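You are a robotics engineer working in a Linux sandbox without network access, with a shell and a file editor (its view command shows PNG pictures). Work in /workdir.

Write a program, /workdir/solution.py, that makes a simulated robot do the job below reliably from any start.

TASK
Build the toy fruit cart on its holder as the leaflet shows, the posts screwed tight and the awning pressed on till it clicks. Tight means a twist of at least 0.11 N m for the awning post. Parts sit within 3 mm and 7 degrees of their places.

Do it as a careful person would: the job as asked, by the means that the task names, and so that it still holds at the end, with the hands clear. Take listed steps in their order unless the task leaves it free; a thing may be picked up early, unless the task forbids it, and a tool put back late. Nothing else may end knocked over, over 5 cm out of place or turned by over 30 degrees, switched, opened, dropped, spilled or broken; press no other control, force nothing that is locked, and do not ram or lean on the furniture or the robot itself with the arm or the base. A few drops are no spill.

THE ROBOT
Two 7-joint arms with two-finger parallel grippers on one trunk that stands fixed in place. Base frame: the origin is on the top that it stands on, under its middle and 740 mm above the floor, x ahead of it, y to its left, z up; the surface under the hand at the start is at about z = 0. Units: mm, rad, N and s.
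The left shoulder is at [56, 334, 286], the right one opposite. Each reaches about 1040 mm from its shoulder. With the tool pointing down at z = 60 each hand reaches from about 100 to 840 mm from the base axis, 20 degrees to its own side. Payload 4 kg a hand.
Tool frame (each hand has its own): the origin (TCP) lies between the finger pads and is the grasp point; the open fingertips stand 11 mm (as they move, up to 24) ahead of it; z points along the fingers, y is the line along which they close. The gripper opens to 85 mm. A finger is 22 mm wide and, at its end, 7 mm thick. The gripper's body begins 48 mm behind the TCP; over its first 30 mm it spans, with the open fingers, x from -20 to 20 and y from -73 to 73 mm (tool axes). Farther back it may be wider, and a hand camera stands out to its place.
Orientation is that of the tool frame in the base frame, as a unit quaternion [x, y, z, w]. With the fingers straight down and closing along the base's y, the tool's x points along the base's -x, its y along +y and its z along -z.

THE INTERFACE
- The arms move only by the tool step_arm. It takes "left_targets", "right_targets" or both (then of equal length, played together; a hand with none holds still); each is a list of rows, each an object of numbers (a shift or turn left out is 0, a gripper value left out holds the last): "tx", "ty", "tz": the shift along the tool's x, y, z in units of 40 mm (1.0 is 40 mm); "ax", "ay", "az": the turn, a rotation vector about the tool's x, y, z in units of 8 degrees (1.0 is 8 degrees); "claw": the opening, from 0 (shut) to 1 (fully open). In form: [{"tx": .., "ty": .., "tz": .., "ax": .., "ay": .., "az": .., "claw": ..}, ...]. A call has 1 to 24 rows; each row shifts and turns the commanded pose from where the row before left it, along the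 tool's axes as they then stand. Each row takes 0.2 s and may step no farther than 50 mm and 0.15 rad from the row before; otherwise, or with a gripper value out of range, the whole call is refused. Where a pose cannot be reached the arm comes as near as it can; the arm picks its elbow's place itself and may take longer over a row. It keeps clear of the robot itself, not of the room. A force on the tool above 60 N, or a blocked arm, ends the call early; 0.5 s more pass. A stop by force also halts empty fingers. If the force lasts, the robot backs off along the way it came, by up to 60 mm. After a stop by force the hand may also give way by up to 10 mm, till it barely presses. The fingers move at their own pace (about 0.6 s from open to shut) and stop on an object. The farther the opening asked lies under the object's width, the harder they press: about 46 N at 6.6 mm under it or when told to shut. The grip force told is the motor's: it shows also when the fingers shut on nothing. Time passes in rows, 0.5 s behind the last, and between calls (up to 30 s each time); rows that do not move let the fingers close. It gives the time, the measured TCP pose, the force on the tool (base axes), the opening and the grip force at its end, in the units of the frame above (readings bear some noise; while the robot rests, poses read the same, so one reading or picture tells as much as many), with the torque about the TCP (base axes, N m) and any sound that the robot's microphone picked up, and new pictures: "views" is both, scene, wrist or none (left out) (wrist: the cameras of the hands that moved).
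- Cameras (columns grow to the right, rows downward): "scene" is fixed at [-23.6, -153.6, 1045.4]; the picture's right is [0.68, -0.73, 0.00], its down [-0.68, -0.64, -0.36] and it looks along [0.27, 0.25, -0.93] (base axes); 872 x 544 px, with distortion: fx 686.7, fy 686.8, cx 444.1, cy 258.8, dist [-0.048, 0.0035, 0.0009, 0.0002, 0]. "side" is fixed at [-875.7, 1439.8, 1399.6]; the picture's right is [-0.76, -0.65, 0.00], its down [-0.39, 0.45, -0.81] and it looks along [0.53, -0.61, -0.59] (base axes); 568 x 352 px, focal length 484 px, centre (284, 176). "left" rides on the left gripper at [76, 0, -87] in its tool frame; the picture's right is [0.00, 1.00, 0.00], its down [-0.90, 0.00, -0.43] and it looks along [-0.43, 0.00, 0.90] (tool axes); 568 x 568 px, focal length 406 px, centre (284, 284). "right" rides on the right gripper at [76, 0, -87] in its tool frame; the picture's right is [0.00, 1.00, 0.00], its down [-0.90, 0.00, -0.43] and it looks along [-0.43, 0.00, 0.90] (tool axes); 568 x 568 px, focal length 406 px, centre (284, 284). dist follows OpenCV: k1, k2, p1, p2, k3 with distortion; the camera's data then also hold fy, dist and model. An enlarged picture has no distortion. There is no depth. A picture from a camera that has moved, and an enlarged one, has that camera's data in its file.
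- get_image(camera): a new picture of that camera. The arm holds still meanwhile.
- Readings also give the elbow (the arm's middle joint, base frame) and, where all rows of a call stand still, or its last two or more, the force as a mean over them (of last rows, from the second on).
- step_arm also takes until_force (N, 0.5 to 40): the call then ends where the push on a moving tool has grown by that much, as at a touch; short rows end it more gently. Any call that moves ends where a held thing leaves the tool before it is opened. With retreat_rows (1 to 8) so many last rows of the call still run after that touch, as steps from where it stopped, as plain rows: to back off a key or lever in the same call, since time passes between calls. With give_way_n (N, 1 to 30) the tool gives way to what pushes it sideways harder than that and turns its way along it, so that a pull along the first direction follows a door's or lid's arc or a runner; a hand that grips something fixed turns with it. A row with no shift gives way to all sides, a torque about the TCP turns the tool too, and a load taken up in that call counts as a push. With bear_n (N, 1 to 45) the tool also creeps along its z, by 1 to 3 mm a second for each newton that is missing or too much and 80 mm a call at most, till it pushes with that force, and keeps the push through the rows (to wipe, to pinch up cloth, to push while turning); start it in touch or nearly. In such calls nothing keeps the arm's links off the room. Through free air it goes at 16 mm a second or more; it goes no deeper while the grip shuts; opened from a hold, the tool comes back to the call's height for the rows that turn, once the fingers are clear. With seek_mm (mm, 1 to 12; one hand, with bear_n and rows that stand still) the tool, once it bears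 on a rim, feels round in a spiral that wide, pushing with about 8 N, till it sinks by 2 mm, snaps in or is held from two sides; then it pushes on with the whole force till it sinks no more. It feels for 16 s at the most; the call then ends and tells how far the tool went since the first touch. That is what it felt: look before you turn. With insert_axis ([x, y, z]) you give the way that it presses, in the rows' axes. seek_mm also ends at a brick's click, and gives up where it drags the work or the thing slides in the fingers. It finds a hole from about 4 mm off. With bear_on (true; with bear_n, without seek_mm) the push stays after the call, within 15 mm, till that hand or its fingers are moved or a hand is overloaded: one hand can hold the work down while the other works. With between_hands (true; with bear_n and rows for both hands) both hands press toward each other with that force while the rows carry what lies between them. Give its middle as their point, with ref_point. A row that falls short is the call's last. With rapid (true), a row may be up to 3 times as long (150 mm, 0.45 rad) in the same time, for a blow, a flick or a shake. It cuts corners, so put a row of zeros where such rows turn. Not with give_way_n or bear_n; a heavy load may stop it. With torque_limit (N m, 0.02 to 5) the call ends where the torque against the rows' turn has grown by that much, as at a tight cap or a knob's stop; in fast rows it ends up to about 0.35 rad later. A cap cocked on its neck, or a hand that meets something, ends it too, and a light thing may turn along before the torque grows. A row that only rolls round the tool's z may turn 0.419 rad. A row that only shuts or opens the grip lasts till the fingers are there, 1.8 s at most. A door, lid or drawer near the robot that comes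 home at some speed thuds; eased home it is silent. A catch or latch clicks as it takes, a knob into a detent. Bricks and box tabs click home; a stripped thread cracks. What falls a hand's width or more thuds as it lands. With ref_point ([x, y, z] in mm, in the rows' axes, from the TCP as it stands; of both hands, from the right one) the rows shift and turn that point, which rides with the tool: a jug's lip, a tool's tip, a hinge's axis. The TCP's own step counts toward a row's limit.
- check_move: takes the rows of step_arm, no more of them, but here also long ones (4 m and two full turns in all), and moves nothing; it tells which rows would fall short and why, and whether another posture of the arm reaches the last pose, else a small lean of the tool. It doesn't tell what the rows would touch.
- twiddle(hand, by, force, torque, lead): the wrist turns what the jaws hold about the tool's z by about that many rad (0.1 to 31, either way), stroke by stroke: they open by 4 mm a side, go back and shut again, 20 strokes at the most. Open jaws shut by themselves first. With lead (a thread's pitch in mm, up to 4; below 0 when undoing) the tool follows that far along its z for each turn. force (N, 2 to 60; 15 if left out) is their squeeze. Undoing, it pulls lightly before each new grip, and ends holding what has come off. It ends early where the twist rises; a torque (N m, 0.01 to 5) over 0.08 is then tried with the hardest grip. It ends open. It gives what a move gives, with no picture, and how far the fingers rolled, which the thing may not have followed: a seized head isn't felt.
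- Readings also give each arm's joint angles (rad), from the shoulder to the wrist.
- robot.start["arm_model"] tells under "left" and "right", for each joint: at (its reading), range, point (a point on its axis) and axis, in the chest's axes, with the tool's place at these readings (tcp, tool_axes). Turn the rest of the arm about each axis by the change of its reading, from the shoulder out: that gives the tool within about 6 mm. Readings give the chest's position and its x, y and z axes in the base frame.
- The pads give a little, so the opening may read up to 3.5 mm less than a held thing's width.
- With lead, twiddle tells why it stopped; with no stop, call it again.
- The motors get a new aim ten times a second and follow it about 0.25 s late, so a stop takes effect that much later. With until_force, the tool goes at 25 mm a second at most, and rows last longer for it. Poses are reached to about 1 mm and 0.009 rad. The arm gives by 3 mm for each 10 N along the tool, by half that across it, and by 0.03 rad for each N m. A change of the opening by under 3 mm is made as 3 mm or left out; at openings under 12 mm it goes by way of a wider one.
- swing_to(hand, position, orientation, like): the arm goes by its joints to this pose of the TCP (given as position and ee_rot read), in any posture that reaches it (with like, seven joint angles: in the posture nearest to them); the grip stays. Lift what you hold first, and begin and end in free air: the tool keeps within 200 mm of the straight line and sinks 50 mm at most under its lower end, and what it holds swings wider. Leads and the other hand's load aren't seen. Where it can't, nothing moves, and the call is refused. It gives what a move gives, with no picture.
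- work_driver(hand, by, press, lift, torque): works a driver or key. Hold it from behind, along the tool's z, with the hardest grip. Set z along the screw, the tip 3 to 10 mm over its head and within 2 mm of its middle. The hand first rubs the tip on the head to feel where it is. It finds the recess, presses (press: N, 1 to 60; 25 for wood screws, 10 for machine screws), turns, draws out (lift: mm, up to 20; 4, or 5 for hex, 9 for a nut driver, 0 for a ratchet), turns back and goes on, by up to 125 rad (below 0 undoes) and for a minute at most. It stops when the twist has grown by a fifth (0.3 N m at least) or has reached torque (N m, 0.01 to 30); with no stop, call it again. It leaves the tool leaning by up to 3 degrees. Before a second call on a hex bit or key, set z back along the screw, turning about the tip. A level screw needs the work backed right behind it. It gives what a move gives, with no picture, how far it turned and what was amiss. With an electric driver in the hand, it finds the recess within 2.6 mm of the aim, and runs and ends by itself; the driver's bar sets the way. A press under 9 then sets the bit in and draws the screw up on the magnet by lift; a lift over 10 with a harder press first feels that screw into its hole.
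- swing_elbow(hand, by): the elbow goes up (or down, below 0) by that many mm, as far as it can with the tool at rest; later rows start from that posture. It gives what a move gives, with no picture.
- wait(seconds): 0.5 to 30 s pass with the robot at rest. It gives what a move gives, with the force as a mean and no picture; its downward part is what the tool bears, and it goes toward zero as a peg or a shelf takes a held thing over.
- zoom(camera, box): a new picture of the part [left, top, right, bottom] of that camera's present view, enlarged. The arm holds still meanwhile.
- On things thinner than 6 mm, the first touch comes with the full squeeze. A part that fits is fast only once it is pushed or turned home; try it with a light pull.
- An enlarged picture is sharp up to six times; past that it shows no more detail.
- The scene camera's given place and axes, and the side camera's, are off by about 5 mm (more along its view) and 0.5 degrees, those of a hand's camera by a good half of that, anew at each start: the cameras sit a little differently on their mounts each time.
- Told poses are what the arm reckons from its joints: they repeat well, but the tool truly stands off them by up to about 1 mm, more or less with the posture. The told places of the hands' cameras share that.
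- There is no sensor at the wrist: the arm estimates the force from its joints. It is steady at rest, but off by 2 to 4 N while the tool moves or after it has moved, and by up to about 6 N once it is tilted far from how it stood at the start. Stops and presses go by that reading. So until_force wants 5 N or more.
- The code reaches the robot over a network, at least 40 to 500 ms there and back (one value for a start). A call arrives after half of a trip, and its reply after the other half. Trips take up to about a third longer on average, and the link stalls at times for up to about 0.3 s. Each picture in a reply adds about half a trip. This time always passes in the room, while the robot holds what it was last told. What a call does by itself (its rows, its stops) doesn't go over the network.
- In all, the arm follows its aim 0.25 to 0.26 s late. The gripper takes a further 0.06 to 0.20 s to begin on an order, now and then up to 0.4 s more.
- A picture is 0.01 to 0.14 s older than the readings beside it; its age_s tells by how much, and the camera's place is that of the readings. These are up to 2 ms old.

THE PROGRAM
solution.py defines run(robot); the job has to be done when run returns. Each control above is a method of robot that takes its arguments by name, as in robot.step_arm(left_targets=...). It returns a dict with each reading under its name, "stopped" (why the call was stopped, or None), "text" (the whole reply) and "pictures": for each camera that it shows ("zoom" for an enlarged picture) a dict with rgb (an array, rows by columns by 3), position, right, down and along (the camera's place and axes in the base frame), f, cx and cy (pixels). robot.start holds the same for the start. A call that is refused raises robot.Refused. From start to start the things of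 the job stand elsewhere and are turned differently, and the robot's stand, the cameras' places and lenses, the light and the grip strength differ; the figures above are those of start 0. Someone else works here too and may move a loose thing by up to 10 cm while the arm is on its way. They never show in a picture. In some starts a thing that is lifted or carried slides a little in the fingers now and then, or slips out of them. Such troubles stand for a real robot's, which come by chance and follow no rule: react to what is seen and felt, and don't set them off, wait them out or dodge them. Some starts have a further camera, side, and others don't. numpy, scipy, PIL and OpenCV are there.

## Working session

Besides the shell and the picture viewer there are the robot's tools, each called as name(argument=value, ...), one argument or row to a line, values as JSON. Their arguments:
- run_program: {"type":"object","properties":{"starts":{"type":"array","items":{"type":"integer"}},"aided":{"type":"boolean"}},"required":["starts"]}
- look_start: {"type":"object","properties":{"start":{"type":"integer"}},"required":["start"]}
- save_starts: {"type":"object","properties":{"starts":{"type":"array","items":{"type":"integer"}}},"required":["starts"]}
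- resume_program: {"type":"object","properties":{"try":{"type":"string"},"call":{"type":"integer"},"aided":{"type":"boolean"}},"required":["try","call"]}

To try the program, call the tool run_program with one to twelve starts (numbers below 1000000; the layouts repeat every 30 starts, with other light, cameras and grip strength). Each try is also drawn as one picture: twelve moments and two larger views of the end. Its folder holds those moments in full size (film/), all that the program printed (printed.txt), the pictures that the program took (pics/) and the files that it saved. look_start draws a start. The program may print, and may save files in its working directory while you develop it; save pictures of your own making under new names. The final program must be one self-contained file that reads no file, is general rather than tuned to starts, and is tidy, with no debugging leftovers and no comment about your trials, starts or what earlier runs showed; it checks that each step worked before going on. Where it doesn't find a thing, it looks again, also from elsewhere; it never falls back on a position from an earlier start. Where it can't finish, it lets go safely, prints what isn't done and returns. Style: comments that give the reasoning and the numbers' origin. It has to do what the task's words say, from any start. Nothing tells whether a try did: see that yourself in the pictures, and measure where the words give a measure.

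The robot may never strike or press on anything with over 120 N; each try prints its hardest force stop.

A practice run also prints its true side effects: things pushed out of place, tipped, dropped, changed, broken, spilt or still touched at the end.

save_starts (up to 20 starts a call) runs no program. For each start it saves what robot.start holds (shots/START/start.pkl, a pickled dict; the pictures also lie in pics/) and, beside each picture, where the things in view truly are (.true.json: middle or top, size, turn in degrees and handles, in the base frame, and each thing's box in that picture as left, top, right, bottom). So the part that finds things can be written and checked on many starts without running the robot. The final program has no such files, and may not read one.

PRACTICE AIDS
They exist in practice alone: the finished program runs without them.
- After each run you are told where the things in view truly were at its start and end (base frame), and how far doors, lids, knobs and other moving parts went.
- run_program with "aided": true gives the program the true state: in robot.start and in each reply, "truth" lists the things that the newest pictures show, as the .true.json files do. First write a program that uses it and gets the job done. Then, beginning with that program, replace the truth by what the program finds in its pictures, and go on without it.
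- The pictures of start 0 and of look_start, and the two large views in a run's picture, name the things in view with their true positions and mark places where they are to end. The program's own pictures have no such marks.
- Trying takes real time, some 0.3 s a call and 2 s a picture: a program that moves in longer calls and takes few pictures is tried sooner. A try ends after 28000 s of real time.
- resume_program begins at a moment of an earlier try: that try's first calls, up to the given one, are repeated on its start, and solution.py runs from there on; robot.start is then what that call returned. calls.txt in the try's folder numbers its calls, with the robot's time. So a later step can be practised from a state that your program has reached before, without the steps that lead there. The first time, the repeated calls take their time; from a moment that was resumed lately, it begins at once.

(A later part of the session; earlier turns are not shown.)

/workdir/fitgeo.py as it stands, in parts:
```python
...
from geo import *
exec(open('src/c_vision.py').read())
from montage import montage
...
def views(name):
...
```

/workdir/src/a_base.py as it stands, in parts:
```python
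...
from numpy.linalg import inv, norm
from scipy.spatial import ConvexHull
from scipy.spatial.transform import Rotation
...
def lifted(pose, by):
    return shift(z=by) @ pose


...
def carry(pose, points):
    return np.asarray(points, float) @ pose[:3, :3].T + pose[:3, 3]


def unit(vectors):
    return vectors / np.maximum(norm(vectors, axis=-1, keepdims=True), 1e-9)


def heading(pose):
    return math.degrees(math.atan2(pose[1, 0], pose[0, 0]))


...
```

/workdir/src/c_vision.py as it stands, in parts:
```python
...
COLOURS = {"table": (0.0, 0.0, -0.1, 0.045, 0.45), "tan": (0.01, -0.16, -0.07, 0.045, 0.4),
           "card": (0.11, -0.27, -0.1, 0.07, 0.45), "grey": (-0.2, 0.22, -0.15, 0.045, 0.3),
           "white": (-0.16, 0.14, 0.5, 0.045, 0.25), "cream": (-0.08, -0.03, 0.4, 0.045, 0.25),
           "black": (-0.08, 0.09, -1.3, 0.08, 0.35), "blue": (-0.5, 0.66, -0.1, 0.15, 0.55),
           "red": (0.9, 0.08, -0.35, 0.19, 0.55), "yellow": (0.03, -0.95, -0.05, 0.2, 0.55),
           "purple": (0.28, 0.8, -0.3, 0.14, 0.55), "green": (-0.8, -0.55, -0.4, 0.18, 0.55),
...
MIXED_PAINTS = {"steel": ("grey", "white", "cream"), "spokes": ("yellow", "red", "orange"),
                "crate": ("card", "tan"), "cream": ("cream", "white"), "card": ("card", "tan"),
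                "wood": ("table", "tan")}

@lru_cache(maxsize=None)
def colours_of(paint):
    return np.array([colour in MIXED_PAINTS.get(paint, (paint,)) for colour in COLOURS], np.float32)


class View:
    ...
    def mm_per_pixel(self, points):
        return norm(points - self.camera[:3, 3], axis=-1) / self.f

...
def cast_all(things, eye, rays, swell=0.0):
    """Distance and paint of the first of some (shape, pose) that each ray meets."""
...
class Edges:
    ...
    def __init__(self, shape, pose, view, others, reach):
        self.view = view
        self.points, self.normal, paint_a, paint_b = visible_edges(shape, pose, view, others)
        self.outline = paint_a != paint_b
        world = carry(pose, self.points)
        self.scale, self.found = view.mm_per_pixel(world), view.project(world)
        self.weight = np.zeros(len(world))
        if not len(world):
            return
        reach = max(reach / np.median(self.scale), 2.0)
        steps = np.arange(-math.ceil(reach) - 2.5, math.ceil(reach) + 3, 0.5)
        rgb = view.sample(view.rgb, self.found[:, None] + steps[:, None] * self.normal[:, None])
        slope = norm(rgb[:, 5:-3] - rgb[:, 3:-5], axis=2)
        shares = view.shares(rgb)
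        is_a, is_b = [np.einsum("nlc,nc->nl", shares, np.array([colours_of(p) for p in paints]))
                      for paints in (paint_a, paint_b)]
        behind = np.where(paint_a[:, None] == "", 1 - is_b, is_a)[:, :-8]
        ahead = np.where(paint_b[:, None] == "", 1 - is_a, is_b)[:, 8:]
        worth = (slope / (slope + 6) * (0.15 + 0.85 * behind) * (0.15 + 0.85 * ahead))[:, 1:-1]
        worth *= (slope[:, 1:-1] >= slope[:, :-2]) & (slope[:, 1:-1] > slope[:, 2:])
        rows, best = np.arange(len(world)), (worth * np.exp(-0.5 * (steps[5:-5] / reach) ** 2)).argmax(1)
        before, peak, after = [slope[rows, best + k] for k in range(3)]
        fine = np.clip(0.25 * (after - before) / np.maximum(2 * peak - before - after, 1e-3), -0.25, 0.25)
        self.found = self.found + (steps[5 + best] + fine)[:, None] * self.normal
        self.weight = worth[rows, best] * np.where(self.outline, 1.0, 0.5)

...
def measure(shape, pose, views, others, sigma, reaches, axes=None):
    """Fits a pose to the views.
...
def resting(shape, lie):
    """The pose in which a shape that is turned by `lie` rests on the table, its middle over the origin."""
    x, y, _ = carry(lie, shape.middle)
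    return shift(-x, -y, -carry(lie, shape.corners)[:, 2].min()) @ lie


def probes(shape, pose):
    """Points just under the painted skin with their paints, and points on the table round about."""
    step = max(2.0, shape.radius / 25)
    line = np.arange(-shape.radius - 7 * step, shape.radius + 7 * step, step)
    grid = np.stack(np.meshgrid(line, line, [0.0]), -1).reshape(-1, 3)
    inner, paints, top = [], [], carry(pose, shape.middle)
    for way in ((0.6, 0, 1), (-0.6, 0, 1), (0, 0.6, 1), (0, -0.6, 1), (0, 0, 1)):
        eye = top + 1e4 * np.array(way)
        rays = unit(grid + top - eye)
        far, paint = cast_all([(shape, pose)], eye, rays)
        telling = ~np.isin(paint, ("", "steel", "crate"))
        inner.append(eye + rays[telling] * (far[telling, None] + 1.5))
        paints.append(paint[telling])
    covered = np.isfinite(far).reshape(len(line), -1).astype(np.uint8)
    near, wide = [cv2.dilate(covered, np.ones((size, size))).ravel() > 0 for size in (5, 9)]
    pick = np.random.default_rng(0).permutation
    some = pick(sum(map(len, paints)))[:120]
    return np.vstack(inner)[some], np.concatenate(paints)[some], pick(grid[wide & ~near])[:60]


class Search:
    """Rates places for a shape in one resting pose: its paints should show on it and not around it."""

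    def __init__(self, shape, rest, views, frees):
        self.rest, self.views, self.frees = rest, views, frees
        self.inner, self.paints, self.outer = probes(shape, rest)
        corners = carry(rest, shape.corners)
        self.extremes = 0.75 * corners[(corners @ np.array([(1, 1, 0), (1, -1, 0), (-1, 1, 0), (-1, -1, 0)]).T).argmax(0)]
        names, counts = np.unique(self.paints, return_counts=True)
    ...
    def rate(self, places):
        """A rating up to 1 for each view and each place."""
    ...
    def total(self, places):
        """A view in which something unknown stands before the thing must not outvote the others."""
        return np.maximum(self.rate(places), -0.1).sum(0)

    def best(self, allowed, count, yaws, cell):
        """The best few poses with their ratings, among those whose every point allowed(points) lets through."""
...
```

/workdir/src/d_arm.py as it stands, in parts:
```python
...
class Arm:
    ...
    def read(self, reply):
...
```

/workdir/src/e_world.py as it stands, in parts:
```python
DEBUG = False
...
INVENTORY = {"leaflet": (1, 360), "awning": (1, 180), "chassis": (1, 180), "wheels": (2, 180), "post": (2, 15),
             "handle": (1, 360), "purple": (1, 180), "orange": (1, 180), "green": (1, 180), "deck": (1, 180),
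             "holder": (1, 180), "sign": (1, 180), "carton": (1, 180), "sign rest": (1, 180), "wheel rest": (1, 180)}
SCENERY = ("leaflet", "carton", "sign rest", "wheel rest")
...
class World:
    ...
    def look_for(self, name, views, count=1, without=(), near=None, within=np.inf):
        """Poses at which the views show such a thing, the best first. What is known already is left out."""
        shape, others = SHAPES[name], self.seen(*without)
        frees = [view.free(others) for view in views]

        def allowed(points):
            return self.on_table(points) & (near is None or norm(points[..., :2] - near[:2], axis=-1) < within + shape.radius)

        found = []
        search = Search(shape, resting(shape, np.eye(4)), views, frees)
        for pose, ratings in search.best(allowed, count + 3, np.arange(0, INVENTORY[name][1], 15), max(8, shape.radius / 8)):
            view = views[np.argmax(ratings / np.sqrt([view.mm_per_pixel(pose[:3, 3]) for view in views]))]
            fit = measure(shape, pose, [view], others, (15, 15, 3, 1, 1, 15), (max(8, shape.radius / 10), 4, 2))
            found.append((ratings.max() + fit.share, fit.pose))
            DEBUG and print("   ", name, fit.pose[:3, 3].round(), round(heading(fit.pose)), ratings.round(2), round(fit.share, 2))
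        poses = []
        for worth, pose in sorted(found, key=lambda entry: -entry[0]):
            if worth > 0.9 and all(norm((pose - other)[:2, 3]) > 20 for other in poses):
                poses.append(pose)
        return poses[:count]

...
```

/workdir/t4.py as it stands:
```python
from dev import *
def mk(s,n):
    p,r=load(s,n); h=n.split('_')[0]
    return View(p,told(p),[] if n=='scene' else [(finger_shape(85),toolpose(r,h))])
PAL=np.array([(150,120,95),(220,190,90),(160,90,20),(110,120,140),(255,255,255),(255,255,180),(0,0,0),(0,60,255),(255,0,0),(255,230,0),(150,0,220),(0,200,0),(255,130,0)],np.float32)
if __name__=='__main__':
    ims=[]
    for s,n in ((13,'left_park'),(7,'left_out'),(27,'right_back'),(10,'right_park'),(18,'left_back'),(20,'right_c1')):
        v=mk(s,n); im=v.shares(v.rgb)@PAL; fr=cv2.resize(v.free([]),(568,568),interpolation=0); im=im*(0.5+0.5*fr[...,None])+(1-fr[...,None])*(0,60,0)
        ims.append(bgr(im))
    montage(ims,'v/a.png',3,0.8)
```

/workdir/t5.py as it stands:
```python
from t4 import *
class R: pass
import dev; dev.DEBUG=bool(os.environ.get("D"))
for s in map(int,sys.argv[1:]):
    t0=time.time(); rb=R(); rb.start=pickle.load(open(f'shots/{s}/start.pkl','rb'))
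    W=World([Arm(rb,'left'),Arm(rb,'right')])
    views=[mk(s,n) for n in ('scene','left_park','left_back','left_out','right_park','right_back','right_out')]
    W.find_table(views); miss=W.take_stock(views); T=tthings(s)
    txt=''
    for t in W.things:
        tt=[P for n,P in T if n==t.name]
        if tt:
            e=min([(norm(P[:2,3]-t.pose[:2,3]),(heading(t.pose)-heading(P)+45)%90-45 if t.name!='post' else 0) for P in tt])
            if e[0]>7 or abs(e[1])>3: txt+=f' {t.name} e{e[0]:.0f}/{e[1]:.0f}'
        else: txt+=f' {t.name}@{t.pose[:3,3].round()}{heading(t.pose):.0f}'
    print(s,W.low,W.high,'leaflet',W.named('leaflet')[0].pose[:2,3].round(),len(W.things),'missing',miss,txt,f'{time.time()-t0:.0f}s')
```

View /workdir/v/a.png

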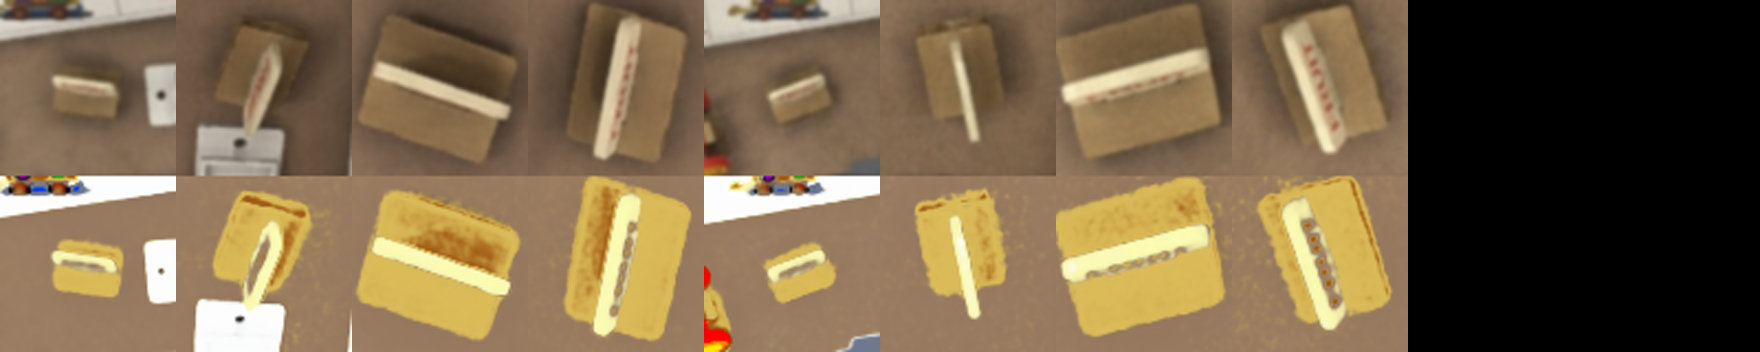

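```bash
cd /workdir && python3 - <<'E'
s=open('src/c_vision.py').read()
s=s.replace('''"crate": ("card", "tan"), "cream": ("cream", "white"), "card": ("card", "tan"),
                "wood": ("table", "tan")}''','''"crate": ("card", "tan"), "card": ("card", "tan"), "wood": ("table", "tan")}''')
s=s.replace('''def colours_of(paint):
    return np.array([colour in MIXED_PAINTS.get(paint, (paint,)) for colour in COLOURS], np.float32)''','''def colours_of(paint, glare=False):
    """1 for each of COLOURS that the paint may show. Cream glares white where the light is on it."""
    shown = ("cream", "white") if glare and paint == "cream" else MIXED_PAINTS.get(paint, (paint,))
    return np.array([colour in shown for colour in COLOURS], np.float32)''')
s=s.replace("colours_of(p) for p in paints","colours_of(p, True) for p in paints")
a=s.index('def probes('); b=s.index('class Search')
s=s[:a]+'''def probes(shape, pose):
    """Points just under the painted skin with their paints, and points on the table round its foot."""
    step = max(2.0, shape.radius / 25)
    line = np.arange(-shape.radius - 7 * step, shape.radius + 7 * step, step)
    grid = np.stack(np.meshgrid(line, line, [0.0]), -1).reshape(-1, 3)
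    middle, pick = carry(pose, shape.middle), np.random.default_rng(0).permutation
    inner, paints, foot = [], [], []
    for way, count in (((0.6, 0, 1), 20), ((-0.6, 0, 1), 20), ((0, 0.6, 1), 20), ((0, -0.6, 1), 20), ((0, 0, 1), 50)):
        eye = middle + 1e4 * np.array(way)
        rays = unit(grid + middle - eye)
        far, paint = cast_all([(shape, pose)], eye, rays)
        hit = pick(np.flatnonzero(~np.isin(paint, ("", "steel", "crate"))))
        points = eye + rays[hit] * (far[hit, None] + 1.5)
        inner.append(points[:count])
        paints.append(paint[hit[:count]])
        foot.append(points[points[:, 2] < 50])
    beside = cKDTree(grid[np.isfinite(far), :2]).query(grid[:, :2])[0] > 2.5 * step
    close = cKDTree(np.vstack(foot)[:, :2]).query(grid[:, :2])[0] < 5 * step
    return np.vstack(inner), np.concatenate(paints), pick(grid[beside & close])[:60]


'''+s[b:]
open('src/c_vision.py','w').write(s)
s=open('src/a_base.py').read()
s=s.replace("import ConvexHull","import ConvexHull, cKDTree")
open('src/a_base.py','w').write(s)
s=open('src/e_world.py').read()
a=s.index('        found = []\n        search = Search'); b=s.index('        poses = []')
s=s[:a]+'''        found = []
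        search = Search(shape, lifted(resting(shape, np.eye(4)), 4 * (name == "sign")), views, frees)
        for pose, ratings in search.best(allowed, count + 3, np.arange(0, INVENTORY[name][1], 15), max(5, shape.radius / 9)):
            view = views[np.argmax(ratings / [view.mm_per_pixel(pose[:3, 3]) for view in views])]
            fit = measure(shape, pose, [view], others, (15, 15, 0.5, 0.3, 0.3, 15), (max(8, shape.radius / 10), 4, 2))
            found.append((np.sort(ratings)[-2:].mean() + fit.share, fit.pose))
            DEBUG and print("   ", name, fit.pose[:3, 3].round(), round(heading(fit.pose)), ratings.round(2), round(fit.share, 2))
'''+s[b:]
s=s.replace('''            if worth > 0.9 and''','''            if worth > 0.8 and''')
s=s.replace('''"sign": (1, 180), "carton": (1, 180), "sign rest": (1, 180), "wheel rest": (1, 180)}''','''"sign": (1, 180), "carton": (1, 180), "wheel rest": (1, 180), "sign rest": (1, 180)}''')
open('src/e_world.py','w').write(s)
E
D=1 python3 t5.py 1 7 18 | grep "^[0-9]\|leaflet \|sign  *\[\|carton \|sign rest " & python3 t5.py 13 10 20 27 > /tmp/o; wait; cat /tmp/o
```

```text
    leaflet [571. 122.  -1.] -90 [ 0.44  0.24 -0.    0.18  0.07 -0.    0.03] 0.93
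    leaflet [573.  58.  -0.] -90 [ 0.4   0.12  0.02  0.14  0.06 -0.    0.02] 0.38
    leaflet [464. 181.   0.] 91 [ 0.11  0.26 -0.07  0.29 -0.04  0.   -0.03] 0.07
    leaflet [455. 100.   0.] 49 [ 0.24 -0.2   0.06  0.27 -0.12  0.01  0.  ] 0.11
    sign [408. 110.   4.] 73 [-0.06  0.04  0.48  0.29 -0.23 -0.18  0.  ] 1.0
    carton [600. 470.  -0.] 92 [ 0.42  0.29  0.    0.   -0.    0.    0.  ] 0.88
    carton [601. 419.  -0.] 92 [ 0.38  0.33  0.    0.   -0.    0.    0.  ] 0.62
    carton [576. 362.   0.] 74 [ 0.3   0.16 -0.   -0.01 -0.    0.    0.  ] 0.13
    carton [604. 489.  -3.] 92 [ 0.38  0.2   0.    0.02 -0.    0.    0.  ] 0.62
    sign rest [408. 110.  -0.] 73 [ 0.22  0.2   0.46  0.41 -0.28 -0.11  0.  ] 1.0
    sign rest [401. 106.   0.] 123 [ 0.19  0.22  0.26  0.29 -0.29 -0.23  0.  ] 0.16
    sign rest [404. 113.   0.] 54 [ 0.15  0.22  0.21  0.19 -0.39 -0.24  0.  ] 0.21
1 [-110. -600.] [670. 600.] leaflet [571. 122.] 17 missing []  holder@[293. -20.  -1.]90 6s
    leaflet [613. 152.  -2.] -89 [ 0.64  0.2  -0.    0.15  0.09 -0.    0.02] 0.62
    leaflet [608. 233.   1.] -89 [ 0.48  0.16  0.    0.17  0.09  0.   -0.02] 0.48
    leaflet [612.  88.   1.] -89 [ 0.57  0.11 -0.    0.13  0.09 -0.   -0.02] 0.27
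    leaflet [510. 139.   0.] 87 [0.4  0.19 0.   0.11 0.19 0.   0.  ] 0.14
    carton [661. 391.   0.] 105 [0.25 0.09 0.   0.   0.   0.   0.  ] 0.24
    carton [636. 421.  -0.] 84 [ 0.17  0.14  0.    0.   -0.    0.    0.  ] 0.07
    carton [626. 356.  -0.] 75 [ 0.13  0.09  0.   -0.   -0.    0.    0.  ] 0.02
    carton [639. 440.  -0.] 92 [ 0.1   0.14  0.   -0.   -0.    0.    0.  ] 0.0
    sign rest [440. 165.   0.] 153 [ 0.08  0.18  0.23  0.25 -0.64  0.    0.  ] 0.22
    sign rest [655. 455.  -0.] 121 [0.17 0.26 0.   0.   0.   0.   0.  ] 0.12
    sign rest [448. 176.   1.] 103 [-0.13  0.27  0.41  0.18 -0.68  0.    0.  ] 0.9
    sign rest [650. 465.   0.] -8 [0.19 0.21 0.   0.   0.   0.   0.  ] 0.15
7 [ -60. -550.] [730. 650.] leaflet [613. 152.] 15 missing ['sign']  purple e6/3 holder@[348.  32.   0.]90 7s
    leaflet [544. 113.   1.] -104 [ 0.53  0.15  0.02  0.15  0.11 -0.    0.03] 0.16
    leaflet [476. 153.   0.] 89 [ 0.24  0.29 -0.02  0.24  0.17  0.   -0.02] 0.13
    leaflet [473. 208.  -0.] 85 [ 0.18  0.25 -0.05  0.36  0.07  0.   -0.05] 0.26
    leaflet [524.  31.   1.] -108 [0.35 0.   0.06 0.12 0.27 0.11 0.01] 0.14
    sign [417.  87.   4.] 93 [-0.4  -0.03  0.48 -0.16  0.05  0.34  0.  ] 1.0
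    sign [417.  81.   4.] 93 [-0.43 -0.05  0.33 -0.24  0.07  0.37  0.  ] 0.63
    carton [597. 469.  -0.] 86 [ 0.11  0.32  0.   -0.05 -0.    0.    0.  ] 0.11
    carton [607. 467.   0.] 37 [ 0.17  0.21 -0.   -0.01 -0.01  0.    0.  ] 0.27
    carton [555. 474.   0.] 83 [ 0.19  0.2  -0.   -0.06 -0.    0.    0.  ] 0.07
    sign rest [417.  87.  -1.] 93 [ 0.01  0.37  0.54  0.3  -0.41 -0.09  0.  ] 0.99
    sign rest [607. 521.   2.] 93 [0.09 0.47 0.   0.   0.   0.   0.  ] 0.5
    sign rest [607. 529.   1.] 87 [0.03 0.41 0.   0.   0.   0.   0.  ] 0.32
    sign rest [607. 517.   2.] 92 [0.08 0.31 0.   0.   0.   0.   0.  ] 0.29
13 [-160. -550.] [630. 660.] leaflet [515. 145.] 16 missing []  leaflet e8/0 holder@[243.  28.   1.]90 wheel rest@[324. 329.   1.]90 7s
10 [-110. -530.] [680. 700.] leaflet [558. 191.] 16 missing []  leaflet e18/0 holder@[293.  79.  -2.]90 6s
20 [ -60. -550.] [730. 660.] leaflet [609. 162.] 17 missing []  holder@[343.  28.   1.]90 carton@[646. 533.  -0.]94 5s
27 [-150. -460.] [640. 780.] leaflet [522. 291.] 15 missing []  leaflet e22/1 holder@[243. 129.  -1.]90 wheel rest e273/7 7sTraceback (most recent call last):
  File "/workdir/t5.py", line 16, in <module>
    print(s,W.low,W.high,'leaflet',W.named('leaflet')[0].pose[:2,3].round(),len(W.things),'missing',miss,txt,f'{time.time()-t0:.0f}s')
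                                   ~~~~~~~~~~~~~~~~~~^^^
IndexError: list index out of range
```

```bash
cd /workdir && python3 - <<'E'
s=open('src/c_vision.py').read()
s=s.replace("np.maximum(self.rate(places), -0.1).sum(0)","np.maximum(self.rate(places), 0).sum(0)")
open('src/c_vision.py','w').write(s)
s=open('src/e_world.py').read()
s=s.replace('''            view = views[np.argmax(ratings / [view.mm_per_pixel(pose[:3, 3]) for view in views])]
            fit = measure(shape, pose, [view], others, (15, 15, 0.5, 0.3, 0.3, 15), (max(8, shape.radius / 10), 4, 2))
''','''            if shape.radius > 130:      # too large for one picture
                some = [view for view, rating in zip(views, ratings) if rating > 0.3 * ratings.max()]
                pose = measure(shape, pose, some, others, (50, 50, 0.5, 0.3, 0.3, 15), (50, 35, 25, 15)).pose
            view = views[np.argmax(ratings / [view.mm_per_pixel(pose[:3, 3]) for view in views])]
            fit = measure(shape, pose, [view], others, (15, 15, 0.5, 0.3, 0.3, 15), (10, 5, 2))
''')
open('src/e_world.py','w').write(s)
E
python3 t5.py 1 7 18  & python3 t5.py 13 10 20 27 > /tmp/o; wait; cat /tmp/o
```

```text
1 [-110. -600.] [670. 600.] leaflet [570. 122.] 17 missing []  holder@[293. -20.  -1.]90 carton e47/-1 7s
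7 [ -60. -550.] [730. 650.] leaflet [612. 151.] 17 missing []  purple e6/3 holder@[348.  32.   0.]90 carton e39/0 7s
18 [-100. -610.] [690. 600.] leaflet [574. 112.] 15 missing ['purple']  leaflet e9/-1 holder@[295. -22.  -1.]90 wheel rest@[377. 280.  -1.]90 9s
13 [-160. -550.] [630. 660.] leaflet [514. 153.] 17 missing []  holder@[243.  28.   1.]90 carton@[552. 520.   2.]92 wheel rest@[324. 329.   1.]90 8s
10 [-110. -530.] [680. 700.] leaflet [560. 192.] 16 missing []  leaflet e17/0 holder@[293.  79.  -2.]90 8s
20 [ -60. -550.] [730. 660.] leaflet [609. 162.] 17 missing []  holder@[343.  28.   1.]90 sign e16/1 carton@[664. 551.  -4.]93 7sTraceback (most recent call last):
  File "/workdir/t5.py", line 16, in <module>
    print(s,W.low,W.high,'leaflet',W.named('leaflet')[0].pose[:2,3].round(),len(W.things),'missing',miss,txt,f'{time.time()-t0:.0f}s')
                                   ~~~~~~~~~~~~~~~~~~^^^
IndexError: list index out of range
```

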